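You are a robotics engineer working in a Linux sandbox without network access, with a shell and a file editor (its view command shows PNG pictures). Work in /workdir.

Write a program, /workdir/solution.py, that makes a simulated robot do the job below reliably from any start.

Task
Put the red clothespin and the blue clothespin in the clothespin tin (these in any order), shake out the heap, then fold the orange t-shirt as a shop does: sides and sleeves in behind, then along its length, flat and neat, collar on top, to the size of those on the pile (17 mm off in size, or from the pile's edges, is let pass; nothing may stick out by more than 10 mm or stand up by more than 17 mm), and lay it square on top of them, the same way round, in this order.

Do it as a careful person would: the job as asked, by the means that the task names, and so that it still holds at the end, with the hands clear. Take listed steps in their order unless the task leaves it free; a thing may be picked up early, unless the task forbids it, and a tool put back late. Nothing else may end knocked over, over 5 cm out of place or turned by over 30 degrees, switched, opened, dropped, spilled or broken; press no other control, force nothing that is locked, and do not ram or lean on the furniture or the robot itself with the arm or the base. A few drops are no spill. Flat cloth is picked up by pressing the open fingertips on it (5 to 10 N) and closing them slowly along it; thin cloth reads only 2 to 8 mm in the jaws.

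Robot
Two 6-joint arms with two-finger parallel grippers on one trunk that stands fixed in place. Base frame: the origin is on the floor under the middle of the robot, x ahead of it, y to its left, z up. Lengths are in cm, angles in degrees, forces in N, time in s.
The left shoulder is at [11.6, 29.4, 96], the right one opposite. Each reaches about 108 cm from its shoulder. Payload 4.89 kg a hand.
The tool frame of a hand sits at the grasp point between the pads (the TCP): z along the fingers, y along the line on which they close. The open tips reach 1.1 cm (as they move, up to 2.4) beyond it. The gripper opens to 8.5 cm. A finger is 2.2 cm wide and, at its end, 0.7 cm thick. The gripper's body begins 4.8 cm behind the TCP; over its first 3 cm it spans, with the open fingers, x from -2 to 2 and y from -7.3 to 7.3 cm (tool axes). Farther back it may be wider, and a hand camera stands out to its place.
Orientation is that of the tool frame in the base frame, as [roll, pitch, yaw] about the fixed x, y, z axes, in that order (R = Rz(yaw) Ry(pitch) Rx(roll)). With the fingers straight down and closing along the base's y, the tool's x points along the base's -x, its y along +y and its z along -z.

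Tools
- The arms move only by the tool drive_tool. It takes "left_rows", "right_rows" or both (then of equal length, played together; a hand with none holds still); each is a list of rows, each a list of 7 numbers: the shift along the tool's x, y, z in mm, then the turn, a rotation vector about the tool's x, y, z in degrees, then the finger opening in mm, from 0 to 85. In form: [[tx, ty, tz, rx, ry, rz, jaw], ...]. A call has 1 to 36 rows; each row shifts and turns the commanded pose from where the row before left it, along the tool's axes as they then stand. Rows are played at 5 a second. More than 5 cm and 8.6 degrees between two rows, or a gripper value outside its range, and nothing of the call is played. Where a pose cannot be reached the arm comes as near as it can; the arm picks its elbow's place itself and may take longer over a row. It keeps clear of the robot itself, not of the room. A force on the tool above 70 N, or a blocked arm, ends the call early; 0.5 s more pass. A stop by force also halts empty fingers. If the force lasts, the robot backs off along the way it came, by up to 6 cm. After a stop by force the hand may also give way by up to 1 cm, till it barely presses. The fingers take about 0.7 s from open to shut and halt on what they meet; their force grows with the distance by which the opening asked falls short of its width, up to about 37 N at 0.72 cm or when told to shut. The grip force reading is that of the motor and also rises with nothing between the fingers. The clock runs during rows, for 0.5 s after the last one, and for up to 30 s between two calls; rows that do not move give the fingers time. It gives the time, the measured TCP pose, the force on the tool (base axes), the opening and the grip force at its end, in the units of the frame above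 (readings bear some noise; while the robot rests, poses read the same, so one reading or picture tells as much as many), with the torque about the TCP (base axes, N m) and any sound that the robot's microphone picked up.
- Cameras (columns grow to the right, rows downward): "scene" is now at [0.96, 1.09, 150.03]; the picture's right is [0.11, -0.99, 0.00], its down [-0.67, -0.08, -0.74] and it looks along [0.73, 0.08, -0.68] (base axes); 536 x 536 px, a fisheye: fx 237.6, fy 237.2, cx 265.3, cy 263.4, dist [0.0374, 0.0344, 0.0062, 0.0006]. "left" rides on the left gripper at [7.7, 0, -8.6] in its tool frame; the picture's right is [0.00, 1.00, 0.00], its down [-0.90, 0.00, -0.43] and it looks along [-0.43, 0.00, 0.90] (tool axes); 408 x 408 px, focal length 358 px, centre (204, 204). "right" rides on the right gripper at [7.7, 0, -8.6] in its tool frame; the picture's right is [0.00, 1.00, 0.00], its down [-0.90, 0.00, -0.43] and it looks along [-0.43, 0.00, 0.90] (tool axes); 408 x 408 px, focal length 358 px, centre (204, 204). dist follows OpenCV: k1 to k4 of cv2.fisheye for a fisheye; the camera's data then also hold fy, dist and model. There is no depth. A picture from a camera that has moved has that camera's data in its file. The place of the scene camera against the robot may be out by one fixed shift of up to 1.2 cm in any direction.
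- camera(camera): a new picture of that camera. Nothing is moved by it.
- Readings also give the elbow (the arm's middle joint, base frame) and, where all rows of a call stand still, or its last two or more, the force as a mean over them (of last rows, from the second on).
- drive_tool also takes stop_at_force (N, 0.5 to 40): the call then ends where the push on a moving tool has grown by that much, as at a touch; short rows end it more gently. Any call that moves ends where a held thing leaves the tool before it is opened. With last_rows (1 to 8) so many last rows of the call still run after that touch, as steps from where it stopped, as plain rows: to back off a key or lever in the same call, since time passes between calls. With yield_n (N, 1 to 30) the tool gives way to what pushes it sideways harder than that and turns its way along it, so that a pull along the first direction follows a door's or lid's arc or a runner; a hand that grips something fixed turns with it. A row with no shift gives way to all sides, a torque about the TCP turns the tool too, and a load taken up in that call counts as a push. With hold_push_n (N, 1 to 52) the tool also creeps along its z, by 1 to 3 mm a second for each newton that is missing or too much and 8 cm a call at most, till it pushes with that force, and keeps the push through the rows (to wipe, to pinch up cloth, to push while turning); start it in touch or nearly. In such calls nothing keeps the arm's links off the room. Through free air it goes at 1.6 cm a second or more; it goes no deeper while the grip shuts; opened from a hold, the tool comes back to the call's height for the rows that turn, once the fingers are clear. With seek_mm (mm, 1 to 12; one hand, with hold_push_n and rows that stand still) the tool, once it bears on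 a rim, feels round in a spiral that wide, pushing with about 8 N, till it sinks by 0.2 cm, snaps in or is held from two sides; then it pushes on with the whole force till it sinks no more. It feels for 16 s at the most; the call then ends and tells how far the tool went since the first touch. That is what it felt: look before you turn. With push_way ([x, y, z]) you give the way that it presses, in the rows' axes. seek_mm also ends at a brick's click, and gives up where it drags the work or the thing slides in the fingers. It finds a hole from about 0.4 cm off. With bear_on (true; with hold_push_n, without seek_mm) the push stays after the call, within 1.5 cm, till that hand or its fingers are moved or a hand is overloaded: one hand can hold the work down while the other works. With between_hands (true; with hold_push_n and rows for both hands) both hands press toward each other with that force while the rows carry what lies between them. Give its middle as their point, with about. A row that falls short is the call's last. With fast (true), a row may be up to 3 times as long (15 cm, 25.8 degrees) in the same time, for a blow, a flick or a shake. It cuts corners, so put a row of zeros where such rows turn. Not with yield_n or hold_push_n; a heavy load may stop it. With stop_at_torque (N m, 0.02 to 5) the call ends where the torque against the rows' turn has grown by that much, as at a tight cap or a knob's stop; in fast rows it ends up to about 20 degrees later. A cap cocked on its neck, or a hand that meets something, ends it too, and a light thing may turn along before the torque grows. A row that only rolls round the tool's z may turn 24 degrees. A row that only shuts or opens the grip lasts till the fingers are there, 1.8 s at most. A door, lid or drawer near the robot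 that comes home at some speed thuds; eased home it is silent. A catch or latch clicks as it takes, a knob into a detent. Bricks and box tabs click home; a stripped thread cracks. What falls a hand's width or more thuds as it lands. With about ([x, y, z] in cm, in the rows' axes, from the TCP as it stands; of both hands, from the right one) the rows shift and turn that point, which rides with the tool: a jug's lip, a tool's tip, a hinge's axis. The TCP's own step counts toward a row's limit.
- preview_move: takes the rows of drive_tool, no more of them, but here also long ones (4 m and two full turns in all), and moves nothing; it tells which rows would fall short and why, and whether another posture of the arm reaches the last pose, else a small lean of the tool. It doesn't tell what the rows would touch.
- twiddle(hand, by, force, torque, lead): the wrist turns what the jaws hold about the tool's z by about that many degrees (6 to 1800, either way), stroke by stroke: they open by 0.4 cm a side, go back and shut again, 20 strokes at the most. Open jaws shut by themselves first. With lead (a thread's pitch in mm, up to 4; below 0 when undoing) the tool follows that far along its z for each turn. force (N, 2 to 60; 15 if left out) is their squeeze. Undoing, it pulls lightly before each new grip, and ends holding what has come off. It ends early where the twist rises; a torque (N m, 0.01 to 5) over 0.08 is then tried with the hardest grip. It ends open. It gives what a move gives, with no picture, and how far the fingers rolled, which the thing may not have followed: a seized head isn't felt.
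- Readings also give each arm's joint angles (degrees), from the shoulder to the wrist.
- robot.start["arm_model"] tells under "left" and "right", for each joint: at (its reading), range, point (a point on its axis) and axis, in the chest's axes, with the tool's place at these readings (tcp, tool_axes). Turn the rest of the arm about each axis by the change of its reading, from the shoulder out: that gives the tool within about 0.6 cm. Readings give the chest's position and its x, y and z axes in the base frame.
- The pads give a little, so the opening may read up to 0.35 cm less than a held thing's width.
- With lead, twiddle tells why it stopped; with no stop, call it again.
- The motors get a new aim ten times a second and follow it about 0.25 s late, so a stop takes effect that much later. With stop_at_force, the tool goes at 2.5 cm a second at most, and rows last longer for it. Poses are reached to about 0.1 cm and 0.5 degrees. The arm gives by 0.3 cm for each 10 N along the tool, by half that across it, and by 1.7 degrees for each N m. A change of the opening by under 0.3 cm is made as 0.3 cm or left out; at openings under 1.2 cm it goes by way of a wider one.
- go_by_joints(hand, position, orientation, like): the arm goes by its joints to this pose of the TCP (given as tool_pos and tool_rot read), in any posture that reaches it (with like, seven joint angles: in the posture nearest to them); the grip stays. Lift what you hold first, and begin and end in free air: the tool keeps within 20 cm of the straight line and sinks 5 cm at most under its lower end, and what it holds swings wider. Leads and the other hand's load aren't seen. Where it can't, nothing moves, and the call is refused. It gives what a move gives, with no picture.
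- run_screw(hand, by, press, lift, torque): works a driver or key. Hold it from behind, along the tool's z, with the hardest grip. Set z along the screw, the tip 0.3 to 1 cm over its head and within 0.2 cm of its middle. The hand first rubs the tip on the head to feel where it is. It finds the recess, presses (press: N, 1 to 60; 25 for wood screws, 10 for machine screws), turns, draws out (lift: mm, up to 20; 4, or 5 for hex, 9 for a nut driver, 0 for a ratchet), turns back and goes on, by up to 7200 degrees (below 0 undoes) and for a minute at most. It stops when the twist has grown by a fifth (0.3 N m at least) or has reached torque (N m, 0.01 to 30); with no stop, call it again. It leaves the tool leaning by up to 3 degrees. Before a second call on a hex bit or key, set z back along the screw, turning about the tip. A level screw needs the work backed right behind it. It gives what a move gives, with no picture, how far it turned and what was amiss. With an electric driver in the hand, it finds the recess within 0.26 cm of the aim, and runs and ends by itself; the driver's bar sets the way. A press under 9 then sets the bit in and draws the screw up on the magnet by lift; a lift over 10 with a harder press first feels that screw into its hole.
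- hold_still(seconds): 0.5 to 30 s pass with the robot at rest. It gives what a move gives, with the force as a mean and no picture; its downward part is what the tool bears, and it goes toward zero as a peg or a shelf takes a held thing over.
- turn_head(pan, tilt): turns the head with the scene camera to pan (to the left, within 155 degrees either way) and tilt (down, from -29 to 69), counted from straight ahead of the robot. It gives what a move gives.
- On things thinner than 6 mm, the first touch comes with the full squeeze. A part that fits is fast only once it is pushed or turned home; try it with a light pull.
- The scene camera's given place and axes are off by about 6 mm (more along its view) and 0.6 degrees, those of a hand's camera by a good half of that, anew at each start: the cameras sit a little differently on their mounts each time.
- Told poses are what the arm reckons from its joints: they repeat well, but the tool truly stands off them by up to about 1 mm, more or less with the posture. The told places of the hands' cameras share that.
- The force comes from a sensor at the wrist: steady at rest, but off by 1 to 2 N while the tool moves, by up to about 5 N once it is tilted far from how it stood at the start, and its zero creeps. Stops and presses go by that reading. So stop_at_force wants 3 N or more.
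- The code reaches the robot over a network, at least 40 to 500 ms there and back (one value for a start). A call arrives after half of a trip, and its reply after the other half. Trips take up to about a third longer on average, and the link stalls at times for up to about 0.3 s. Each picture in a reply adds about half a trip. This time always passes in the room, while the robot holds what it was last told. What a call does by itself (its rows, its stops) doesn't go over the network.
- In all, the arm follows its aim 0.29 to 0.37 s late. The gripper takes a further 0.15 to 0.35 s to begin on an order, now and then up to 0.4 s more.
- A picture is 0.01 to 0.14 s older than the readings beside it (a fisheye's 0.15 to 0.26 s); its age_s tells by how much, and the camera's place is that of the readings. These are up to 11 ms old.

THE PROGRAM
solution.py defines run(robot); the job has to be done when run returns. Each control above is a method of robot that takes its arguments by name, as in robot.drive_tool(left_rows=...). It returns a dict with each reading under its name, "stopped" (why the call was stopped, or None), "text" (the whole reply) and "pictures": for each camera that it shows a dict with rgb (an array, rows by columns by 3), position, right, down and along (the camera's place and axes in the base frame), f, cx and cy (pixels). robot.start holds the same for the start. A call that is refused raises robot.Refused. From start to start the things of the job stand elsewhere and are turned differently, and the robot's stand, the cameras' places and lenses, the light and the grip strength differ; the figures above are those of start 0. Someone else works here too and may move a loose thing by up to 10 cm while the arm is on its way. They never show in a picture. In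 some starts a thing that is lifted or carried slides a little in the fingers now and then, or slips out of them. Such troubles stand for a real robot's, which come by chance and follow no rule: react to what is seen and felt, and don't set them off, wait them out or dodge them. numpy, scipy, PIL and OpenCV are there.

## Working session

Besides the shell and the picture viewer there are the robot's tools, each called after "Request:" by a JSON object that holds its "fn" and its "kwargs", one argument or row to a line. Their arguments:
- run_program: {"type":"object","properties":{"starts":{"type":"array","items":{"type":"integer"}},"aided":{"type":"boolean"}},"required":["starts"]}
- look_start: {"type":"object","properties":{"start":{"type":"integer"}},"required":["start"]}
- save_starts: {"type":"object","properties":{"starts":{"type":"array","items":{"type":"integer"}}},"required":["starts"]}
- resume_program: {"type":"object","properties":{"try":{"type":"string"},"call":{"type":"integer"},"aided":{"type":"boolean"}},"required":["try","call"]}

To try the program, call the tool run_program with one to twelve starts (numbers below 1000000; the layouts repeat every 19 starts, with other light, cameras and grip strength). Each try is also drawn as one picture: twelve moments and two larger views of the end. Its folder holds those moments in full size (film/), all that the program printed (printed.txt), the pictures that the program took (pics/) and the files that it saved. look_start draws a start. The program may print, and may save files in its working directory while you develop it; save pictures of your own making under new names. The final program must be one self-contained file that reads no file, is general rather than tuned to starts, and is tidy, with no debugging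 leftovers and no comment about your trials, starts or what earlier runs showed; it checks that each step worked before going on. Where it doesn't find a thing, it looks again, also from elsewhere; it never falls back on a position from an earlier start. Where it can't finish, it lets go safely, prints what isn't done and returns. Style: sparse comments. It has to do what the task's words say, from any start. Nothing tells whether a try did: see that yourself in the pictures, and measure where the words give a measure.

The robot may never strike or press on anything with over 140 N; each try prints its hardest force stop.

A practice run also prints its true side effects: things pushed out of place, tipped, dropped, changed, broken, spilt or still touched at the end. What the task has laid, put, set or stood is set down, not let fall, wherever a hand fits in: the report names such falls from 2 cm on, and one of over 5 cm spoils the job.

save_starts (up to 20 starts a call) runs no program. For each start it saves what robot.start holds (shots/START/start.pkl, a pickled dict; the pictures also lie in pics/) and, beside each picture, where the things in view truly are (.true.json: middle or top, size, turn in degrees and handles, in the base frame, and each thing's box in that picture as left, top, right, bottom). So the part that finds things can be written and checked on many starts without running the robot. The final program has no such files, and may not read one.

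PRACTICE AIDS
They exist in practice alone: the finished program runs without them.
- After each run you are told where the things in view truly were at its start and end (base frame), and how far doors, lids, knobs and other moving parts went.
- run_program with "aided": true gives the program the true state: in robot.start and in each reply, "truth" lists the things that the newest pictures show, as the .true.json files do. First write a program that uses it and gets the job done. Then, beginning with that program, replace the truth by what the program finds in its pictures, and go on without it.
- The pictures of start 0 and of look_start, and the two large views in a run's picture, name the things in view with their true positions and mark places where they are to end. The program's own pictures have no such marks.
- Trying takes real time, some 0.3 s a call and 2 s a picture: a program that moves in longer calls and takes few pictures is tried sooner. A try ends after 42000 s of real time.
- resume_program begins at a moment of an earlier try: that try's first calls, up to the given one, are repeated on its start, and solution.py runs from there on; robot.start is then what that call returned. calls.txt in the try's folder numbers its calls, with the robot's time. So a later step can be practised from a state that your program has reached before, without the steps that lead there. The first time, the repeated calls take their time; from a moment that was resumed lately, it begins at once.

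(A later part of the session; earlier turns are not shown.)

```bash
cd /workdir; cat dev/src/00_core.py
```

```text
import contextlib
import copy
import itertools

import cv2
import numpy as np
from scipy import ndimage, optimize, spatial, stats
from scipy.spatial.transform import Rotation
import time, pickle  #dbg
T0 = time.time()  #dbg
V = {}  #dbg

HANDS = ("left", "right")
OTHER = {"left": "right", "right": "left"}
SIDE = {"left": 1.0, "right": -1.0}
TABLE_Z = 74.0
TABLE = (58.0, 126.0, -59.0, 59.0)
TIP = 2.4
GIVE = 0.03
UP = np.array([0.0, 0.0, 1.0])


class Trouble(Exception):
    """A step could not be carried out."""


def unit(v):
    v = np.asarray(v, float)
    return v / (np.linalg.norm(v, axis=-1, keepdims=True) + 1e-12)


def heading(v):
    return float(np.degrees(np.arctan2(v[1], v[0])))


def way(angle):
    return np.array([np.cos(np.radians(angle)), np.sin(np.radians(angle))])


def wrap(angle, period=360.0):
    return (angle + period / 2) % period - period / 2


def above(xy, height=0.0):
    return np.array([xy[0], xy[1], TABLE_Z + height])


def turn(axis, angle):
    return Rotation.from_rotvec(unit(axis) * np.radians(angle)).as_matrix()


def fingers_down(yaw=0.0, lean=0.0, toward=None):
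    """Tool axes; at yaw 0 the jaws close along y. The tips lean toward the given heading."""
    x, y = way(yaw if toward is None else toward)
    return turn([y, -x, 0], lean) @ turn(UP, yaw) @ np.diag([-1.0, 1.0, -1.0])


def attitude(rot):
    """Lean (a level rotation vector) and yaw of tool axes, in degrees."""
    lean = unit(np.cross(-UP, rot[:, 2])) * np.arccos(np.clip(-rot[2, 2], -1, 1))
    upright = Rotation.from_rotvec(-lean).as_matrix() @ rot
    return np.array([*np.degrees(lean[:2]), heading(-upright[:, 0])])


def blend(first, second, share):
    """Tool axes in between; the yaw never passes through half a turn, where the wrist ends."""
    x, y, yaw = (1 - share) * attitude(first) + share * attitude(second)
    return Rotation.from_rotvec([x, y, 0], degrees=True).as_matrix() @ fingers_down(yaw)


def angle_between(first, second):
    return np.degrees(np.arccos(np.clip((np.trace(first.T @ second) - 1) / 2, -1, 1)))


class Arm:
    """Kinematics of one arm, from the robot's own model."""

    def __init__(self, model, chest):
        self.used = [i for i, axis in enumerate(model["axis"]) if np.any(axis)]
        self.zero = np.radians(np.array(model["at"])[self.used])
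        self.limits = np.radians(np.array(model["range"])[self.used])
        self.points = np.array(model["point"])[self.used] + chest
        self.axes = unit(np.array(model["axis"])[self.used])
        self.tcp = np.array(model["tcp"]) + chest
        self.tool = Rotation.from_matrix(np.array(model["tool_axes"]).T).as_matrix()
        self.foot = self.points[0, :2]

    def forward(self, q):
        rot, shift, points, axes = np.eye(3), np.zeros(3), [], []
        steps = Rotation.from_rotvec(self.axes * (q - self.zero)[:, None]).as_matrix()
        for point, axis, step in zip(self.points, self.axes, steps):
            points.append(rot @ point + shift)
            axes.append(rot @ axis)
            shift = shift + rot @ (point - step @ point)
            rot = rot @ step
        return rot @ self.tcp + shift, rot @ self.tool, np.array(points), np.array(axes)

    def solve(self, tcp, rot):
        q = self.zero.copy()
        for _ in range(40):
            here, axes_now, points, axes = self.forward(q)
            miss = np.r_[tcp - here, 30 * Rotation.from_matrix(rot @ axes_now.T).as_rotvec()]
            if np.abs(miss).max() < 0.05:
                return q
            jac = np.vstack([np.cross(axes, here - points).T, 30 * axes.T])
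            step = np.linalg.solve(jac.T @ jac + np.eye(6), jac.T @ miss)
            q = np.clip(q + step * min(1.0, 0.35 / np.abs(step).max()), *self.limits.T)
        return None

    def balls(self, tip, rot):
        """Spheres (x, y, z, radius) that cover the arm at this pose; None if it is out of reach or meets the table."""
        q = self.solve(tip - TIP * rot[:, 2], rot)
        if q is None or q[2] < np.radians(14):
            return None
        tcp, _, (_, shoulder, elbow, wrist, bend, flange), axes = self.forward(q)
        along = rot[:, 2]
        upper = elbow + axes[1] * ((shoulder - elbow) @ axes[1])
        links = ((shoulder, upper, 6), (upper, elbow, 6.5), (elbow, wrist, 4.8), (wrist, bend, 5),
                 (bend + 0.3 * (bend - flange), flange, 5), (flange - 3 * along, tcp - 9 * along, 5),
                 (tcp - 9 * along, tcp + rot @ [7.7, 0, -9.5], 3.2), (tcp + rot @ [0, -4, -6], tcp + rot @ [0, 4, -6], 2.5),
                 (tcp - 5 * along, tcp, 2.5))
        shares = np.linspace(0, 1, 9)[:, None]
        balls = np.vstack([np.c_[start + shares * (end - start), np.full(9, radius)] for start, end, radius in links])
        x, _, z, radius = balls[:-18].T
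        return None if np.any((z - radius < TABLE_Z + 1) & (x + radius > TABLE[0])) else balls

    def reaches(self, tip, rot):
        return self.balls(tip, rot) is not None


def gap(first, second):
    """Clearance between two sets of spheres."""
    if first is None or second is None:
        return -np.inf
    return (np.linalg.norm(first[:, None, :3] - second[:, :3], axis=-1) - first[:, 3:] - second[:, 3]).min()


class Picture:
    """One camera picture with its geometry."""

    def __init__(self, data, tool=None, opening=None):
        self.rgb = np.ascontiguousarray(data["rgb"], np.uint8)
        self.place = np.array(data["position"], float)
        self.axes = np.array([data["right"], data["down"], data["along"]], float).T
        self.focal = np.array([data["f"], data.get("fy", data["f"])], float)
        self.centre = np.array([data["cx"], data["cy"]], float) - 0.5
        self.dist = data["dist"] if data.get("model") == "fisheye" else None
        self.clear = np.ones(self.rgb.shape[:2], np.uint8)
        if tool is not None:
            self.hide_fingers(*tool, opening)

    def hide_fingers(self, tip, rot, opening):
        end, gap = 0.3 - 1.3 * (opening / 8.5) ** 2.8, opening / 2
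        pad = ((1.4, gap - 0.4, end), (1.4, gap + 1.2, end), (1.4, gap - 0.4, -6), (1.7, gap + 2.0, end - 3), (1.9, gap + 2.2, -6))
        knuckle = ((2.2, gap + 1.0, end - 4), (2.2, gap + 3.0, end - 4), (2.2, gap + 5.0, -6.2), (2.2, gap + 1.0, -6.2))
        for side in (1, -1):
            for part in (pad, knuckle):
                corners = np.array([(x * half, side * y, z) for x in (1, -1) for half, y, z in part])
                hull = cv2.convexHull(self.project(tip + corners @ rot.T).astype(np.int32))
                cv2.fillConvexPoly(self.clear, hull, 0)

    def project(self, points):
        local = (np.asarray(points, float) - self.place) @ self.axes
        flat, depth = local[..., :2], local[..., 2:]
        if self.dist is None:
            return self.centre + self.focal * flat / np.maximum(depth, 0.5)
        radius = np.linalg.norm(flat, axis=-1, keepdims=True) + 1e-9
        angle = np.arctan2(radius, depth)
        bent = angle * (1 + sum(k * angle ** (2 * i + 2) for i, k in enumerate(self.dist)))
        return self.centre + self.focal * flat * bent / radius

    def rays(self, pixels):
        flat = (np.asarray(pixels, float) - self.centre) / self.focal
        if self.dist is None:
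            return unit(np.concatenate([flat, np.ones_like(flat[..., :1])], -1)) @ self.axes.T
        bent = np.linalg.norm(flat, axis=-1, keepdims=True) + 1e-9
        angle = bent.copy()
        for _ in range(12):
            angle = bent / (1 + sum(k * angle ** (2 * i + 2) for i, k in enumerate(self.dist)))
        return np.concatenate([flat / bent * np.sin(angle), np.cos(angle)], -1) @ self.axes.T

    def on_plane(self, pixels, height=0.0):
        rays = self.rays(pixels)
        return (self.place + rays * (TABLE_Z + height - self.place[2]) / rays[..., 2:])[..., :2]


class Grid:
    """A map of the table seen from above: rows run along -x, columns along -y."""

    def __init__(self, box=TABLE, cell=0.2):
        self.corner, self.cell = np.array([box[1], box[3]], float), cell
        self.shape = (int((box[1] - box[0]) / cell), int((box[3] - box[2]) / cell))
        self.xy = self.place(np.stack(np.indices(self.shape), -1))

    def place(self, cells):
        return self.corner - np.asarray(cells, float) * self.cell

    def cells(self, xy):
        return (self.corner - np.asarray(xy, float)) / self.cell

    def read(self, layer, xy):
        return ndimage.map_coordinates(layer, np.moveaxis(self.cells(np.atleast_2d(xy)), -1, 0), order=1, mode="nearest")

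    def view(self, picture, height=0.0):
        """The picture laid on a level plane, and where it shows that plane."""
        points = np.dstack([self.xy, np.full(self.shape, TABLE_Z + height)])
        u, v = np.moveaxis(picture.project(points).astype(np.float32), -1, 0)
        rgb = cv2.remap(picture.rgb.astype(np.float32), u, v, cv2.INTER_LINEAR, borderMode=cv2.BORDER_REPLICATE)
        return rgb, cv2.remap(picture.clear, u, v, cv2.INTER_NEAREST) > 0


def tints(rgb):
    """Redness and blueness (log ratios to green), and brightness."""
    logs = np.log(np.asarray(rgb, np.float32) + 4)
    return logs[..., 0] - logs[..., 1], logs[..., 2] - logs[..., 1], np.max(rgb, -1)


def blobs(mask, least=1):
    count, labels, stats, _ = cv2.connectedComponentsWithStats(mask.astype(np.uint8))
    order = sorted(range(1, count), key=lambda i: -stats[i, cv2.CC_STAT_AREA])
    return [labels == i for i in order if stats[i, cv2.CC_STAT_AREA] >= least]


def disc(radius):
    return cv2.getStructuringElement(cv2.MORPH_ELLIPSE, (2 * int(radius) + 1,) * 2)


def morph(mask, operation, radius):
    return cv2.morphologyEx(mask.astype(np.uint8), operation, disc(radius)) > 0


class Rig:
    """Moves the hands by fingertip poses in the base frame, and takes pictures."""

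    def __init__(self, robot):
        self.robot, self.now = robot, robot.start
        chest = np.array(self.now["chest position"], float)
        model = self.now.get("arm_model") or DEV_MODEL  #dbg
        self.arms = {h: Arm(model[h], chest) for h in HANDS}  #dbg
        #rel self.arms = {h: Arm(self.now["arm_model"][h], chest) for h in HANDS}
        self.jaw = {h: min(85.0, 10 * self.width(h)) for h in HANDS}
        self.mount = {h: np.zeros(6) for h in HANDS}
        self.shots, self.truth = 0, {}  #dbg
        for h in HANDS:  #dbg
            if self.now[h + "_finger_force"] > 8: self.jaw[h] = 0.0  #dbg

    def pose(self, hand):
        rot = Rotation.from_euler("xyz", self.now[hand + "_tool_rot"], degrees=True).as_matrix()
        return np.array(self.now[hand + "_tool_pos"], float) + TIP * rot[:, 2], rot

    def tip(self, hand):
        return self.pose(hand)[0]

    def width(self, hand):
        return float(self.now[hand + "_grip_width"])

    def force(self, hand):
        return np.array(self.now[hand + "_contact_force"], float)

    def holds(self, hand):
        return self.jaw[hand] == 0 and self.width(hand) > 0.04

    def give(self, hand):
        """How far the commanded pose lies beyond a hand that presses on the table."""
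        push = self.force(hand)[2]
        pressing = push > 2 and self.tip(hand)[2] < TABLE_Z + 8
        return -UP * min(push * GIVE, 0.45) * pressing

    def play(self, tracks, **options):
        """Plays one (tip, axes, jaw) per row and hand; tells why it stopped, if it did."""
        for first in range(0, len(next(iter(tracks.values()))), 36):
            rows = {}
            for hand, track in tracks.items():
                tip, rot = self.pose(hand)
                tip = tip + self.give(hand)
                rows[hand + "_rows"] = []
                for new_tip, new_rot, jaw in track[first:first + 36]:
                    shift = rot.T @ (new_tip - tip - TIP * (new_rot[:, 2] - rot[:, 2]))
                    twist = Rotation.from_matrix(rot.T @ new_rot).as_rotvec(degrees=True)
                    rows[hand + "_rows"].append([float(v) for v in (*10 * shift, *twist, np.clip(jaw, 0, 85))])
                    tip, rot, self.jaw[hand] = new_tip, new_rot, jaw
            self.now = self.robot.drive_tool(**rows, **options)
            for hand in tracks: self.say("  drive%d %s" % (len(rows[hand + "_rows"]), options or ""), hand)  #dbg
            if self.now["stopped"]: print("  stopped:", self.now["stopped"])  #dbg
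            extra = [l for l in self.now["text"].split("\n") if l and not l.startswith(("t:", "left_", "right_", "left joints", "right joints", "chest", "head", "truth", "stopped"))]  #dbg
            if extra: print("  text:", extra)  #dbg
            if self.now["stopped"] or "out of reach" in self.now["text"]:
                return self.now["stopped"] or "out of reach"
        return None

    def tracks(self, routes, step=4.5, swing=8.3, start=None):
        """Rows through the waypoints (tip, axes, jaw) of each hand; None keeps a value."""
        last = {h: (*(start[h] if start else self.pose(h)), self.jaw[h]) for h in routes}
        tracks = {h: [] for h in routes}
        for k in range(max(len(route) for route in routes.values())):
            goal, count = {}, 1
            for hand, route in routes.items():
                given = [*(route[k] if k < len(route) else ()), None, None, None]
                goal[hand] = [old if new is None else np.array(new, float) for old, new in zip(last[hand], given)]
                change = attitude(goal[hand][1]) - attitude(last[hand][1])
                length = np.linalg.norm(goal[hand][0] - last[hand][0]) + TIP * np.radians(np.linalg.norm(change[:2]))
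                count = max(count, int(np.ceil(max(length / step, np.linalg.norm(change) / swing))))
            while True:
                shares = np.linspace(0, 1, count + 1)
                rots = {h: [blend(last[h][1], goal[h][1], u) for u in shares] for h in routes}
                if all(angle_between(a, b) <= swing for h in routes for a, b in zip(rots[h], rots[h][1:])):
                    break
                count += 1
            for hand in routes:
                tip, (new_tip, _, jaw) = last[hand][0], goal[hand]
                tracks[hand] += [(tip + u * (new_tip - tip), rot, float(jaw)) for u, rot in zip(shares[1:], rots[hand][1:])]
            last = goal
        return tracks

    def clear(self, routes, start=None, margin=3.0):
        """Whether the arms can follow the routes and keep off each other. Arms not in start don't count."""
        poses = dict(start or {h: self.pose(h) for h in HANDS})
        balls = {h: self.arms[h].balls(*pose) for h, pose in poses.items()}
        if len(balls) == 2 and not start:
            margin = min(margin, max(gap(*balls.values()), 0.5) - 0.5)
        tracks = self.tracks(routes, 7, 18, poses)
        for row in reversed(list(zip(*tracks.values()))):
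            balls.update({h: self.arms[h].balls(tip, rot) for h, (tip, rot, _) in zip(tracks, row)})
            if any(balls[h] is None for h in tracks):
                return False
            if len(balls) == 2 and all(b is not None for b in balls.values()) and gap(*balls.values()) < margin:
                return False
        return True

    def rest(self, hand):
        return above((56, 44 * SIDE[hand]), 30), fingers_down(attitude(self.pose(hand)[1])[2])

    def lifted(self, hand, tip, rot):
        """A waypoint over a pose at the table, drawn in if the arm is at full stretch."""
        inward = unit(self.arms[hand].foot - tip[:2])
        places = [above(tip[:2] + back * inward, 8) for back in (0, 1, 2, 4, 7)]
        return next((place for place in places if self.arms[hand].reaches(place + [0.5, 0, 1], rot)), places[-1]), rot

    def travel(self, goals):
        """Brings empty hands to their goals through free air; a hand without one makes way if need be."""
        rise = {h: [self.lifted(h, *self.pose(h))] for h in HANDS if self.tip(h)[2] < TABLE_Z + 6.5}
        rest = {h: self.rest(h) for h in HANDS}
        plans = [{h: [goals[h]] for h in goals}, {h: [goals.get(h, rest[h])] for h in HANDS}]
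        for first in HANDS:
            plans.append({h: [goals.get(h, rest[h])] if h == first else [(), goals.get(h, ())] for h in HANDS})
            plans.append({h: [rest[h]] * (1 if h == first else 2) + [goals.get(h, ())] for h in HANDS})
        for margin in (7.0, 2.5):
            for plan in plans:
                routes = {h: rise.get(h, [()] * bool(rise)) + plan.get(h, []) for h in HANDS if h in plan or h in rise}
                if self.clear(routes, margin=margin):
                    stopped = self.move(routes)
                    if stopped:
                        raise Trouble(stopped)
                    return
        raise Trouble("no clear way for the arms")

    def move(self, routes, step=4.5, swing=8.3, **options):
        return self.play(self.tracks(routes, step, swing), **options)

    def go(self, hand, tip=None, rot=None, jaw=None, **options):
        return self.move({hand: [(tip, rot, jaw)]}, **options)

    def set_jaws(self, hands, openings, **options):
        rows = [[0.0] * 6 + [float(jaw)] for jaw in openings]
        self.now = self.robot.drive_tool(**{h + "_rows": rows for h in hands}, **options)
        self.jaw.update({h: float(openings[-1]) for h in hands})
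        for hand in hands: self.say("  jaws %s %s" % (list(openings), options or ""), hand)  #dbg
        if self.now["stopped"]: print("  stopped:", self.now["stopped"])  #dbg

    def look(self, camera):
        reply = self.robot.camera(camera=camera)
        data = reply["pictures"][camera]
        self.keep(camera, reply)  #dbg
        if camera == "scene":
            return Picture(data)
        picture = remounted(Picture(data), self.mount[camera])
        picture.hide_fingers(*self.pose(camera), self.width(camera))
        return picture

    def keep(self, camera, reply):  #dbg
        things = reply.get("truth") or []  #dbg
        things = things.get("things") if isinstance(things, dict) else things  #dbg
        fresh = {t["name"]: t for t in things}  #dbg
        self.truth.update(fresh)  #dbg
        if "mesh" in fresh: self.shots += 1; return  #dbg
        with open("shot_%03d_%s.pkl" % (self.shots, camera), "wb") as f:  #dbg
            pickle.dump({"camera": camera, "data": reply["pictures"][camera], "truth": fresh, "mount": dict(self.mount), "now": {k: v for k, v in self.now.items() if k not in ("pictures", "arm_model")}}, f)  #dbg
        t = fresh.get("orange t-shirt")  #dbg
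        print("  shot", self.shots, camera, t and (t["own_corners"], t["neck"], t["lies_open"], t["top_z"]))  #dbg
        self.shots += 1  #dbg

    def say(self, tag, hand):  #dbg
        print("[%.1f|%.0f]" % (self.now["t"], time.time() - T0), tag, hand, self.tip(hand).round(2).tolist(), self.now[hand + "_tool_rot"], "F", self.now[hand + "_contact_force"], "w", self.width(hand), self.now[hand + "_finger_force"], flush=True)  #dbg


def remounted(picture, error):
    """The picture with its camera shifted and turned, in the camera's own axes."""
    moved = copy.copy(picture)
    moved.place = picture.place + picture.axes @ error[:3]
    moved.axes = picture.axes @ Rotation.from_rotvec(error[3:]).as_matrix()
    return moved
```

```bash
cd /workdir; cat dev/src/30_hands.py
```

```text
MAX_YAW = 150.0
PINCH_FORCE = 5.5
LEAN_STEPS = sorted((10.0 * np.array(step) for step in itertools.product(range(-9, 10), repeat=2)), key=np.linalg.norm)


def heel(rot):
    """From the lowest edge of the fingertips to their middle."""
    return 1.1 * rot[:, 0] * np.clip(rot[2, 0] / 0.15, -1, 1)


def yaw_of(rot):
    return attitude(rot)[2]


def lean_of(rot):
    """The way in which the tips lean, as long as the lean in degrees."""
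    return unit(rot[:2, 2]) * np.degrees(np.arccos(np.clip(-rot[2, 2], -1, 1)))


class Hands(Rig):
    """What the hands can do with cloth."""

    def leaning(self, hand, tip, yaw, least=0):
        """A waypoint at this yaw that leans outward just enough to reach the place."""
        arm = self.arms[hand]
        for lean in range(least, 76, 5):
            rot = fingers_down(np.clip(yaw, -MAX_YAW + 15, MAX_YAW - 15), lean, heading(tip[:2] - arm.foot))
            if arm.reaches(tip + [1.5, 0, 1], rot):
                break
        return tip, rot

    def survey(self, middle=(78, 10), height=46, level=0.3):
        """The shirt as both hand cameras see it, from either side."""
        x = min(middle[0], 70 + 0.7 * (46 - height))
        y = np.clip(middle[1], -10, 22)
        self.travel({h: (*self.leaning(h, above((x, y + SIDE[h] * max(0.45 * height, 15)), height), -90 * SIDE[h]), 85) for h in HANDS})
        sight = Sight([self.look(h) for h in HANDS], level)
        show(self, sight)  #dbg
        return sight

    def pinch_poses(self, hand, xy, closing, yaw=0.0, tips=None):
        """Poses with both fingertips level on the place, each with its cost.

        The best closes along the given heading, is near the given yaw and leans its tips along `tips`.
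        """
        arm, choices = self.arms[hand], []
        out = xy - arm.foot
        for off in range(-180, 180, 15):
            turned = wrap(closing - 90 + off)
            wanted = 0 if tips is None else tips @ way(turned)
            for lean in range(-48, 49, 8):
                if abs(turned) <= MAX_YAW and np.linalg.norm(out) < 94 + 0.45 * lean * (way(turned) @ unit(out)):
                    cost = 0.7 * abs(lean - wanted) + 0.6 * abs(wrap(off, 180)) + 0.3 * max(abs(turned - yaw) - 45, 0)
                    choices.append((cost, turned, lean))
        for cost, turned, lean in sorted(choices):
            rot = fingers_down(turned, lean)
            tip = above(xy) + heel(rot)
            balls = arm.balls(tip, rot)
            if balls is not None and arm.reaches(tip + 7 * UP, rot):
                yield cost, (tip, rot), balls

    def pinch_plans(self, grips):
        """Poses for the grips at which the arms keep off each other, best first."""
        choices = [list(itertools.islice(self.pinch_poses(h, *grip), 60 if len(grips) > 1 else 1)) for h, grip in grips.items()]
        for chosen in sorted(itertools.product(*choices), key=lambda pair: sum(c[0] for c in pair)):
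            if len(chosen) == 1 or gap(chosen[0][2], chosen[1][2]) > 4:
                yield {h: c[1] for h, c in zip(grips, chosen)}

    def plan_pinch(self, grips):
        return next(self.pinch_plans(grips), None)

    def leans(self, hand, tip, yaw, wanted):
        """Poses at a place that the arm reaches, the nearest to the wanted lean of the tips first."""
        arm = self.arms[hand]
        for off in LEAN_STEPS:
            lean = np.linalg.norm(wanted + off)
            rot = fingers_down(yaw, lean, heading(wanted + off)) if lean < 67 else None
            if rot is not None and np.linalg.norm(tip[:2] - 26 * rot[:2, 2] - arm.foot) < 95:
                balls = arm.balls(tip, rot)
                if balls is not None and arm.reaches(tip + [0.4, 0, 1], rot):
                    yield off @ off, (tip, rot), balls

    def plan_pair(self, wishes):
        """Poses of both hands as near to their wishes (place, yaw, lean) as the arms allow, or None."""
        for count in (2, 25):
            choices = [list(itertools.islice(self.leans(h, *wishes[h]), count)) for h in HANDS]
            for left, right in sorted(itertools.product(*choices), key=lambda pair: pair[0][0] + pair[1][0]):
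                if gap(left[2], right[2]) > 4.5:
                    return {"left": left[1], "right": right[1]}
        return None

    def plan_route(self, poses, wishes):
        """Clear routes from the poses through a row of wishes for each hand, or None."""
        routes = {h: [] for h in HANDS}
        for pair in zip(wishes["left"], wishes["right"]):
            found = self.plan_pair(dict(zip(HANDS, pair)))
            if found is None:
                return None
            for hand in HANDS:
                routes[hand].append(found[hand])
        return routes if self.clear(routes, poses, 2.5) else None

    def pressed(self, hand, force):
        """Where to command a hand that touches the table so that it presses with this force."""
        return self.tip(hand) + self.give(hand) + UP * np.clip((self.force(hand)[2] - force) * GIVE, -0.35, 0.6)

    def stroke(self, places, openings, still=(0, 0)):
        """Runs the jaws through the openings, one a row; the finger that lies toward `still` stays in place.

        The slight sway keeps the rows from waiting for the fingers.
        """
        tracks = {}
        for hand, tip in places.items():
            rot = self.pose(hand)[1]
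            follow = rot[:, 1] * np.clip(2 * rot[:2, 1] @ still, -1, 1) / 20
            before = [self.jaw[hand], *openings]
            tracks[hand] = [(tip + 0.04 * (-1) ** i * rot[:, 0] + (before[0] - before[i]) * follow, rot, jaw) for i, jaw in enumerate(openings)]
        self.play(tracks)

    def hover(self, poses, opening):
        """Brings the hands over their places; a hand that has none, and holds nothing, makes way."""
        goals = {h: (*self.lifted(h, *pose), opening) for h, pose in poses.items()}
        if any(self.holds(h) for h in HANDS):
            self.move({h: [goal] for h, goal in goals.items()})
        else:
            self.travel({h: goals.get(h, self.rest(h)) for h in HANDS})

    def pinch(self, poses, opening=26, still=(0, 0)):
        """Presses the open fingertips on the cloth and closes them along it."""
        self.hover(poses, opening)
        self.move({h: [(tip + z * UP,) for z in (4.2, 1.5, 0.4, 0)] for h, (tip, _) in poses.items()})
        self.stroke({h: self.pressed(h, PINCH_FORCE) for h in poses}, opening * np.array([1, 0.78, 0.56, 0, 0, 0]), still)

    def let_go(self, hands, smooth=True):
        """Opens the fingertips on the cloth, which undoes the pinch, and lifts them off it."""
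        if smooth:
            self.move({h: [(above(self.tip(h), heel(self.pose(h)[1])[2] + 0.1),)] for h in hands}, step=0.6)
            self.stroke({h: self.pressed(h, 3) for h in hands}, (0, 14, 22, 30, 30))
        else:
            self.stroke({h: self.tip(h) for h in hands}, (22, 22))

    def carry(self, routes, **options):
        """Moves what the hands hold, and makes sure that they still do."""
        stopped = self.move(routes, **options)
        if not all(self.holds(h) for h in routes):
            raise Trouble("the cloth is not in the fingers")
        if stopped and "stop_at_force" not in options:
            raise Trouble(stopped)

    def pull_taut(self):
        """Draws the hands apart until the cloth is straight between them; gives their distance."""
        line = self.tip("left") - self.tip("right")
        room = (56 - np.linalg.norm(line)) / 2
        self.carry({h: [(self.tip(h) + SIDE[h] * room * unit(line),)] for h in HANDS}, step=0.5, stop_at_force=3)
        return np.linalg.norm(self.tip("left") - self.tip("right")) - V.get("slack", 1.0)

    def shake(self, places):
        swings = [np.array([-3.0, 0, -2.0]) * k for k in (0, 2, 2, 0, 0, 2, 2, 0, 0)]
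        self.play({h: [(tip + swing, self.pose(h)[1], 0) for swing in swings] for h, tip in places.items()}, fast=True)


def show(rig, sight, pose=None, marks=(), text=""):  #dbg
    im = np.clip(sight.rgb, 0, 255).astype(np.uint8); px = lambda xy: np.round(sight.grid.cells(np.asarray(xy)[..., :2])[..., ::-1]).astype(np.int32)  #dbg
    if pose is not None:  #dbg
        for p, d in zip(px(placed(SEAM, pose)), sight.misfit(pose)[0]): cv2.circle(im, tuple(map(int, p)), 1, (0, 255, 0) if d < 1 else (255, 0, 255), -1)  #dbg
    for xy, closing, *_ in marks: cv2.polylines(im, [px([xy + 1.4 * way(closing), xy - 1.4 * way(closing)])], 0, (0, 255, 255), 2)  #dbg
    cv2.putText(im, "%.0fs A%.0f %s" % (rig.now["t"], sight.area, text), (130, 75), 0, 0.55, (255, 255, 0), 1)  #dbg
    cv2.imwrite("top_%03d.png" % rig.shots, im[55:, 20:420, ::-1] if sight.middle[1] > -20 else im[55:, 190:, ::-1]); print("SIGHT", rig.shots, round(sight.area), sight.whole, text, flush=True)  #dbg
```

```bash
cd /workdir; cat dev/src/20_sight.py dev/src/40_unfold.py
```

```text
# Half the shirt's outline: along it from the hem, and across from its middle.
HEM, ARMPIT, CUFF_LOW, CUFF, SHOULDER, COLLAR_BASE, COLLAR = np.array(
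    [(0, 16), (24.8, 16), (22.5, 19.2), (30.4, 25.7), (38.4, 14.7), (42, 7.2), (43.4, 6)])
HALF = np.array([(0, 0), HEM, ARMPIT, CUFF_LOW, CUFF, SHOULDER, COLLAR_BASE, COLLAR, (42.3, 3.5), (41.9, 0)])
PILE_HEIGHT = 5.0


def square_to(v):
    """The direction a quarter turn to the left."""
    return np.stack([-v[..., 1], v[..., 0]], -1)


def placed(points, pose):
    along = way(pose[2])
    return pose[:2] + np.asarray(points, float) @ np.array([along, square_to(along)])


def local(points, pose):
    along = way(pose[2])
    return (np.asarray(points, float) - pose[:2]) @ np.array([along, square_to(along)]).T


def resampled(loop, spacing, smooth=1):
    """Evenly spaced points of a closed line, with their outward normals."""
    loop = loop if cv2.contourArea(loop.astype(np.float32), True) > 0 else loop[::-1]
    loop = np.vstack([loop, loop[:1]])
    run = np.r_[0, np.cumsum(np.linalg.norm(np.diff(loop, axis=0), axis=1))]
    marks = np.arange(spacing / 2, run[-1], spacing)
    points = np.stack([np.interp(marks, run, values) for values in loop.T], -1)
    return points, square_to(unit(np.roll(points, smooth, 0) - np.roll(points, -smooth, 0)))


def outline_of(mask, grid):
    loop = max(cv2.findContours(mask.astype(np.uint8), cv2.RETR_EXTERNAL, cv2.CHAIN_APPROX_NONE)[0], key=len)
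    edge, normal = resampled(ndimage.gaussian_filter1d(grid.place(loop[:, 0, ::-1]), 1, axis=0, mode="wrap"), 0.4, 2)
    return edge + 0.5 * grid.cell * normal, normal


PATTERN = np.vstack([HALF, HALF[-2:0:-1] * [1, -1]])
PATTERN_AREA = cv2.contourArea(PATTERN.astype(np.float32))
SEAM, SEAM_NORMAL = resampled(PATTERN, 0.8)


def orange(rgb):
    red, blue, _ = tints(rgb)
    return (red > 0.3) & (red - blue > 0.7) & (blue < -0.1 - 0.3 * red)


class Sight:
    """The shirt's outline on a level plane: what every picture that shows a place takes for cloth."""

    grid = Grid((52, *TABLE[1:]))

    def __init__(self, pictures, height=0.3):
        grid = self.grid
        cloth, plain, shown = np.ones(grid.shape, bool), np.zeros(grid.shape, bool), np.zeros(grid.shape, bool)
        self.rgb = np.zeros((*grid.shape, 3), np.float32)  #dbg
        for picture in pictures:
            rgb, seen = grid.view(picture, height)
            self.rgb[seen] = np.where(shown[seen, None], (self.rgb[seen] + rgb[seen]) / 2, rgb[seen])  #dbg
            rgb = cv2.GaussianBlur(rgb, (0, 0), 0.7)
            dyed = orange(rgb) & seen
            parts = blobs(morph(dyed, cv2.MORPH_OPEN, 2), 25 / grid.cell ** 2)
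            near = morph(morph(sum(parts, np.zeros(grid.shape)), cv2.MORPH_CLOSE, 22), cv2.MORPH_DILATE, 2)
            inside = morph(near, cv2.MORPH_ERODE, 3)
            cloth &= ~seen | (near & dyed) | (inside & (tints(rgb)[0] > -0.03))
            plain |= dyed
            shown |= seen
        found = blobs(morph(cloth & shown, cv2.MORPH_OPEN, 1), 60 / grid.cell ** 2)
        if not found:
            raise Trouble("the t-shirt is not in view")
        self.mask = ndimage.binary_fill_holes(found[0])
        self.points = grid.xy[self.mask]
        self.middle, self.area = self.points.mean(0), len(self.points) * grid.cell ** 2
        self.depth = grid.cell * (ndimage.distance_transform_edt(self.mask) - ndimage.distance_transform_edt(~self.mask))
        self.ink = grid.xy[morph((self.depth > 0.7) & cloth & ~plain, cv2.MORPH_OPEN, 1)]
        self.whole = not (morph(self.mask, cv2.MORPH_DILATE, 2) & ~shown).any()
        self.edge, self.normal = outline_of(self.mask, grid)
        self.tree = spatial.cKDTree(np.c_[self.edge, 2 * self.normal])

    def misfit(self, pose):
        """For each point of the pattern's outline, how far the nearest edge of like direction is, and which."""
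        return self.tree.query(np.c_[placed(SEAM, pose), 2 * placed(SEAM_NORMAL, pose * [0, 0, 1])])

    def refined(self, pose):
        for reach in (3, 2, 2, 1.5, 1.2, 1, 1, 1):
            distance, nearest = self.misfit(pose)
            points, normal = placed(SEAM, pose), self.normal[nearest]
            weight = np.exp(-0.5 * (distance / reach) ** 2)[:, None]
            rows = weight * np.c_[normal, np.radians((square_to(points - pose[:2]) * normal).sum(1))]
            misses = weight[:, 0] * ((self.edge[nearest] - points) * normal).sum(1)
            pose = pose + np.linalg.solve(rows.T @ rows + 0.02 * np.eye(3), rows.T @ misses)
        return pose

    def beyond(self, pose):
        """The area of cloth that lies outside the pattern."""
        corners = np.round(self.grid.cells(placed(PATTERN, pose))[:, ::-1]).astype(np.int32)
        rest = cv2.polylines(cv2.fillPoly(self.mask.astype(np.uint8), [corners], 0), [corners], True, 0, 10)
        return rest.sum() * self.grid.cell ** 2

    def fits(self):
        """Poses (hem's middle, heading to the collar) at which the pattern follows the edge, best first."""
        guesses = []
        for angle in range(0, 360, 6):
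            spin = np.array([0, 0, angle])
            i, j = np.nonzero(self.normal[::2] @ placed(SEAM_NORMAL, spin).T > 0.96)
            shifts = self.edge[::2][i] - placed(SEAM, spin)[j] - self.middle
            votes = ndimage.gaussian_filter(np.histogram2d(*shifts.T, 100, [(-50, 50)] * 2)[0], 1)
            peaks = np.argwhere((votes == ndimage.maximum_filter(votes, 7)) & (votes > 0.8 * votes.max()))
            guesses += [(votes[tuple(peak)], np.r_[self.middle + peak - 49.5, angle]) for peak in peaks]
        scored = []
        for _, pose in sorted(guesses, key=lambda guess: -guess[0])[:30]:
            pose = self.refined(pose)
            if all(np.abs(placed(PATTERN, pose) - placed(PATTERN, other)).max() > 3 for _, other in scored):
                scored.append((0.8 * np.exp(-self.misfit(pose)[0] ** 2).sum() - 0.1 * self.beyond(pose), pose))
        return sorted(scored, key=lambda fit: -fit[0])


def extent(edge, angle):
    """The rectangle round an outline: its pose (middle of the near end, heading), length and width."""
    points = local(edge, np.array([0, 0, angle]))
    low, high = points.min(0), points.max(0)
    return np.r_[placed((low[0], (low[1] + high[1]) / 2), np.array([0, 0, angle])), angle], *(high - low)


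def side_line(edge, pose, side, start, end):
    """Slope and offset of the straight line along one side of an outline, in the pose's axes."""
    along, across = local(edge, pose).T
    chosen = (along > start) & (along < end) & (side * across > 3)
    if chosen.sum() < 8:
        raise Trouble("the cloth has no straight side")
    return stats.siegelslopes(across[chosen], along[chosen])[:2]


def squared(edge, angle):
    """The rectangle round a folded shirt that runs with its two sides."""
    pose, length, _ = extent(edge, angle)
    slope = np.mean([side_line(edge, pose, side, 0.12 * length, 0.8 * length)[0] for side in (1, -1)])
    return extent(edge, angle + np.degrees(np.arctan(slope)))


def find_pile(picture):
    """The top shirt of the pile: its pose (middle of the fold, heading to the collar), length and width, or None."""
    grid = Grid()
    rgb, seen = grid.view(picture, PILE_HEIGHT - 1.6)
    red, blue, _ = tints(cv2.GaussianBlur(rgb, (0, 0), 0.7))
    found = blobs(morph((blue - red > 0.42) & (blue > 0.05) & seen, cv2.MORPH_CLOSE, 2), 150 / grid.cell ** 2)
    if not found:
        return None
    edge = outline_of(ndimage.binary_fill_holes(found[0]), grid)[0]
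    _, sides, angle = cv2.minAreaRect(edge.astype(np.float32))
    ends = [squared(edge, wrap(angle + 90 * (sides[0] < sides[1]) + half)) for half in (0, 180)]

    def notch(end):
        along, across = local(edge, end[0]).T
        return end[1] - along[np.abs(across) < 1.5].max()

    return max(ends, key=notch)


FLAT = np.array([74.0, -10.5, 90.0])
TOP_EDGE = unit(SHOULDER - CUFF)


def on_side(point, side):
    return np.asarray(point) * [1, side]


def inset(sight, xy, depth):
    """The place nearest to xy that lies so deep inside the cloth's edge."""
    inner = sight.grid.xy[np.abs(sight.depth - depth) < 0.15]
    inner = inner[inner[:, 0] > TABLE[0] + 1.8]
    return inner[np.argmin(np.linalg.norm(inner - xy, axis=1))]


def tip_grip(sight, tip):
    """A pinch across a tip of the cloth."""
    inward = unit(sight.points[np.linalg.norm(sight.points - tip, axis=1) < 5].mean(0) - tip)
    return inset(sight, tip + 1.8 * inward, 1.2), heading(inward) + 90


def side_grips(sight, pose, side):
    """Pinches on one side of the shirt: the left hand's at the sleeve's end, the right hand's at the hem."""
    edge = on_side(local(sight.edge, pose), side)
    grips = {}
    for hand, corner, along, outward in (("left", CUFF, TOP_EDGE, (0.1, 1)), ("right", HEM, np.array([1.0, 0]), (-0.8, 0.6))):
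        found = edge[np.argmin(np.linalg.norm(edge - corner - 5 * np.array(outward), axis=1))]
        xy = inset(sight, placed(on_side(found + (V.get("along", 2.0) if hand == "left" else 2.0) * along, side), pose), V.get("inset", 1.4))
        grips[hand] = (xy, pose[2] + heading(on_side(along, side)) + 90)
    return grips


def lay_in_line(hands, hand, height):
    """Lets the shirt hang from one hand and lays it along the table's edge, lowest point first."""
    yaw = yaw_of(hands.pose(hand)[1])
    start, end = ((72, -8), (68, 47)) if hand == "left" else ((70, 28), (66, -12))
    top = hands.leaning(hand, above(start, height), yaw)
    routes, idle = {hand: [(hands.tip(hand) + 4 * UP,), top]}, OTHER[hand]
    if not hands.clear(routes, margin=8):
        hands.move({idle: [(hands.tip(idle) + 4 * UP,), hands.rest(idle)]})
    hands.carry(routes)
    hands.shake({hand: top[0]})
    hands.carry({hand: [hands.leaning(hand, above(end, 2), yaw)]})
    hands.let_go([hand], smooth=False)


def take_two(hands, grips):
    """Pinches with both hands; gives their yaws once the line between them runs across the robot."""
    line = grips["left"][0] - grips["right"][0]
    twist = wrap(90 - heading(line))
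    wishes = {h: (*grips[h], -60 * SIDE[h] - twist) for h in HANDS}
    poses = hands.plan_pinch(wishes) if abs(twist) < 125 else None
    if poses:
        hands.pinch(poses, V.get("opening", 26))
    else:
        poses = {h: (hands.plan_pinch({h: wishes[h]}) or {}).get(h) for h in HANDS}
        if None in poses.values():
            raise Trouble("the t-shirt is out of reach")
        hands.travel({"left": hands.rest("left")})
        hands.pinch({"right": poses["right"]})
        radius = max(0.9 * np.linalg.norm(line), 27)
        arc = [grips["left"][0] - radius * way(heading(line) + share * twist) for share in (0.25, 0.5, 0.75, 1)]
        yaw = yaw_of(poses["right"][1])
        hands.carry({"right": [(hands.tip("right") + 6 * UP,)] + [hands.leaning("right", above((np.clip(x, 55, 95), y), 9), yaw) for x, y in arc]})
        hands.pinch({"left": poses["left"]}, opening=36)
    return {h: yaw_of(poses[h][1]) + twist for h in HANDS}


def hang_from_two(hands, yaws, x, height, tilt=0.0):
    """Lifts the shirt by both hands, pulls it straight and shakes it; gives the distance of the hands."""
    line = hands.tip("left") - hands.tip("right")
    span, middle = np.linalg.norm(line), (hands.tip("left") + hands.tip("right"))[:2] / 2
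    start = {h: yaw_of(hands.pose(h)[1]) for h in HANDS}

    def at(hand, share, apart):
        level, rise = way(share * tilt)
        arm = SIDE[hand] * apart / 2 * np.r_[level * way(heading(line) + share * wrap(90 - heading(line))), rise]
        return above(middle + share * ((x, 7) - middle), 4 + share * (height - 4)) + arm

    routes = {h: [(hands.tip(h) + 4 * UP,)] for h in HANDS}
    for h in HANDS:
        routes[h] += [hands.leaning(h, at(h, u, span), start[h] + u * (yaws[h] - start[h])) for u in (0.33, 0.67)]
        routes[h].append((at(h, 1, span), hands.leaning(h, at(h, 1, span) + [2, 0, 2], yaws[h])[1]))
    hands.carry(routes)
    span = hands.pull_taut()
    print("SPAN", span)  #dbg
    hands.shake({h: at(h, 1, span - 0.5) for h in HANDS})
    hands.look("scene")  #dbg
    return span


def spread(hands, grips):
    """Shakes the shirt out between both hands and lays it toward the robot."""
    yaws = take_two(hands, grips)
    span = hang_from_two(hands, yaws, 96, 36)
    hands.carry({h: [hands.leaning(h, above((62, 10 + SIDE[h] * span / 2), 1.5), yaws[h])] for h in HANDS})
    hands.let_go(HANDS, smooth=False)


def lay_sideways(hands, grips, side):
    """Shakes the shirt out by one side and lays it face down, collar to the left."""
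    yaws = take_two(hands, grips)
    tilt = V.get("tilt", 15)
    span = hang_from_two(hands, yaws, *((90, 45) if side > 0 else (48, 42)), tilt)
    length, lead = span * way(tilt)
    routes = {}
    for h, y, ahead in (("left", FLAT[1] + 2 + length, lead), ("right", FLAT[1] + 2, 0)):
        x = FLAT[0] - side * (15 + ahead)
        if side > 0:
            path = [(FLAT[0] + 28, 42 + ahead), (FLAT[0] + 17, 33 + ahead), (x + ahead, 1 + ahead), (x, 1)]
        else:
            path = [(50, 4 + ahead), (60 + ahead, 3), (x - 3, 3), (x, 1)]
        routes[h] = [hands.leaning(h, above((along, y), height), yaws[h] + tilt * side) for along, height in path]
    hands.carry(routes, step=4.8)
    hands.let_go(HANDS, smooth=side < 0 and V.get("smooth", True))


def matched(sight, pose, start, end, side):
    """The share of a stretch of the pattern's outline that the cloth's edge follows."""
    distance = sight.misfit(pose)[0]
    points = on_side(SEAM, side)
    between = np.linalg.norm(points - start, axis=1) + np.linalg.norm(points - end, axis=1) < np.linalg.norm(end - start) + 0.3
    return np.mean(distance[between] < 1.3)


def open_sides(sight, fits):
    """Sides of the shirt that show a flat sleeve and the hem's corner, as (pose, side), best first."""
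    sides = []
    for score, pose in fits[:6]:
        for side in (1, -1):
            cuff, top = matched(sight, pose, CUFF_LOW, CUFF, side), matched(sight, pose, CUFF, COLLAR_BASE, side)
            hem, pit = sight.grid.read(sight.depth, placed(on_side([HEM, ARMPIT + (-4.5, 1.5)], side), pose))
            print("   side", round(score), pose.round(), side, "cuff %.2f top %.2f hem %.1f pit %.1f beyond %.0f" % (cuff, top, hem, pit, sight.beyond(pose))) if cuff + top > 0.8 else 0  #dbg
            if min(cuff, top) > 0.35 and score + 20 * (cuff + top) > 64 and hem > -10 and pit < -0.6 and sight.beyond(pose) < 60:
                sides.append((score + 20 * (cuff + top) + hem, pose, side))
    return [(pose, side) for _, pose, side in sorted(sides, key=lambda entry: -entry[0])]


def face_up(sight):
    return len(sight.ink) * sight.grid.cell ** 2 > 1.0


def lies_ready(sight, pose, leeway):
    """Whether the shirt lies flat and face down with its collar to the left; the near sleeve may hang."""
    outline = placed(SEAM, pose)
    misses = np.abs(sight.grid.read(sight.depth, outline))
    at_neck = misses[(SEAM[:, 0] > SHOULDER[0]) & (np.abs(SEAM[:, 1]) < 11)].max()
    all_round = misses[outline[:, 0] > TABLE[0] + 1].mean()
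    print("   ready?", pose.round(1), "neck %.1f mean %.2f" % (at_neck, all_round), face_up(sight))  #dbg
    placed_well = abs(wrap(pose[2] - FLAT[2])) < 20 and np.abs(placed((20, 0), pose) - placed((20, 0), FLAT)).max() < 7
    return placed_well and not face_up(sight) and at_neck < 1.5 * leeway and all_round < leeway


def tips_of(sight):
    """The corners of the outline's hull."""
    return cv2.approxPolyDP(cv2.convexHull(sight.edge.astype(np.float32)), 1.5, True)[:, 0].astype(float)


def put_down(hands):
    """Lays whatever the hands still hold on the table and opens them."""
    holding = [h for h in HANDS if hands.holds(h)]
    if len(holding) == 1:
        with contextlib.suppress(Trouble):
            return lay_in_line(hands, holding[0], 52 if holding[0] == "left" else 42)
    if holding:
        middle = np.mean([hands.tip(h)[:2] for h in holding], 0)
        hands.move({h: [hands.leaning(h, above(hands.tip(h)[:2] - middle + (84, 8), z), yaw_of(hands.pose(h)[1])) for z in (12, 3)] for h in holding})
        hands.let_go(holding, smooth=False)


def shake_out(hands):
    """Works the shirt open until it lies ready for folding; gives its sight and pose.

    Hung from any point, its lowest point is a corner. Hung from two corners, it shows a whole side.
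    """
    middle, held, moves = (80, 6), [], []
    for _ in range(V.get("rounds", 20)):
        sight = hands.survey(middle)
        if not sight.whole:
            sight = hands.survey(sight.middle)
        fits = sight.fits() if sight.area > 0.4 * PATTERN_AREA else []
        if fits and lies_ready(sight, fits[0][1], 1 + V.get("leeway", 0.25) * max(moves.count("side") - 1, 0)):
            return sight, fits[0][1]
        if time.time() - T0 > V.get("wall", 1e9): break  #dbg
        sides = [(pose, side, side_grips(sight, pose, side)) for pose, side in open_sides(sight, fits)]
        sides = [entry for entry in sides if all(hands.plan_pinch({h: grip}) for h, grip in entry[2].items())]
        tips = tips_of(sight)
        fresh = [tip for tip in tips if all(np.linalg.norm(tip - xy) > 10 for xy in held)] or list(tips)
        ends = sorted(max(itertools.product(fresh, tips), key=lambda pair: np.linalg.norm(pair[0] - pair[1])), key=lambda xy: -xy[1])
        grips = {h: tip_grip(sight, end) for h, end in zip(HANDS, ends)}
        wide = np.linalg.norm(ends[0] - ends[1]) > 34 and all(hands.plan_pinch({h: grips[h]}) for h in HANDS)
        try:
            if sides and moves[-4:] != ["side"] * 4:
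                pose, side, grips = sides[0]
                moves.append("side")
                show(hands, sight, pose, grips.values(), "side %d up %d" % (side, face_up(sight)))  #dbg
                lay_sideways(hands, grips, -side if face_up(sight) else side)
            elif wide and len(moves) > 1 and moves[-2:] != ["spread"] * 2:
                moves.append("spread")
                show(hands, sight, None, grips.values(), "spread")  #dbg
                spread(hands, grips)
            else:
                origin = held or [sight.middle]
                fresh.sort(key=lambda tip: -min(np.linalg.norm(tip - xy) for xy in origin))
                grips = next(filter(hands.plan_pinch, ({h: tip_grip(sight, tip)} for h in HANDS for tip in fresh)), None)
                if grips is None:
                    break
                moves.append("line")
                show(hands, sight, None, grips.values(), "line")  #dbg
                hands.pinch(hands.plan_pinch(grips), opening=V.get("opening", 26))
                hand = next(iter(grips))
                lay_in_line(hands, hand, 54 if hand == "left" else 42)
            held = [hands.tip(h)[:2] for h in grips]
        except Trouble as trouble:
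            print("Taking hold anew:", trouble)
            put_down(hands)
            held = []
        middle = (70, 22) if moves[-1] == "line" else (78, 10)
    raise Trouble("the t-shirt did not come to lie open")
```

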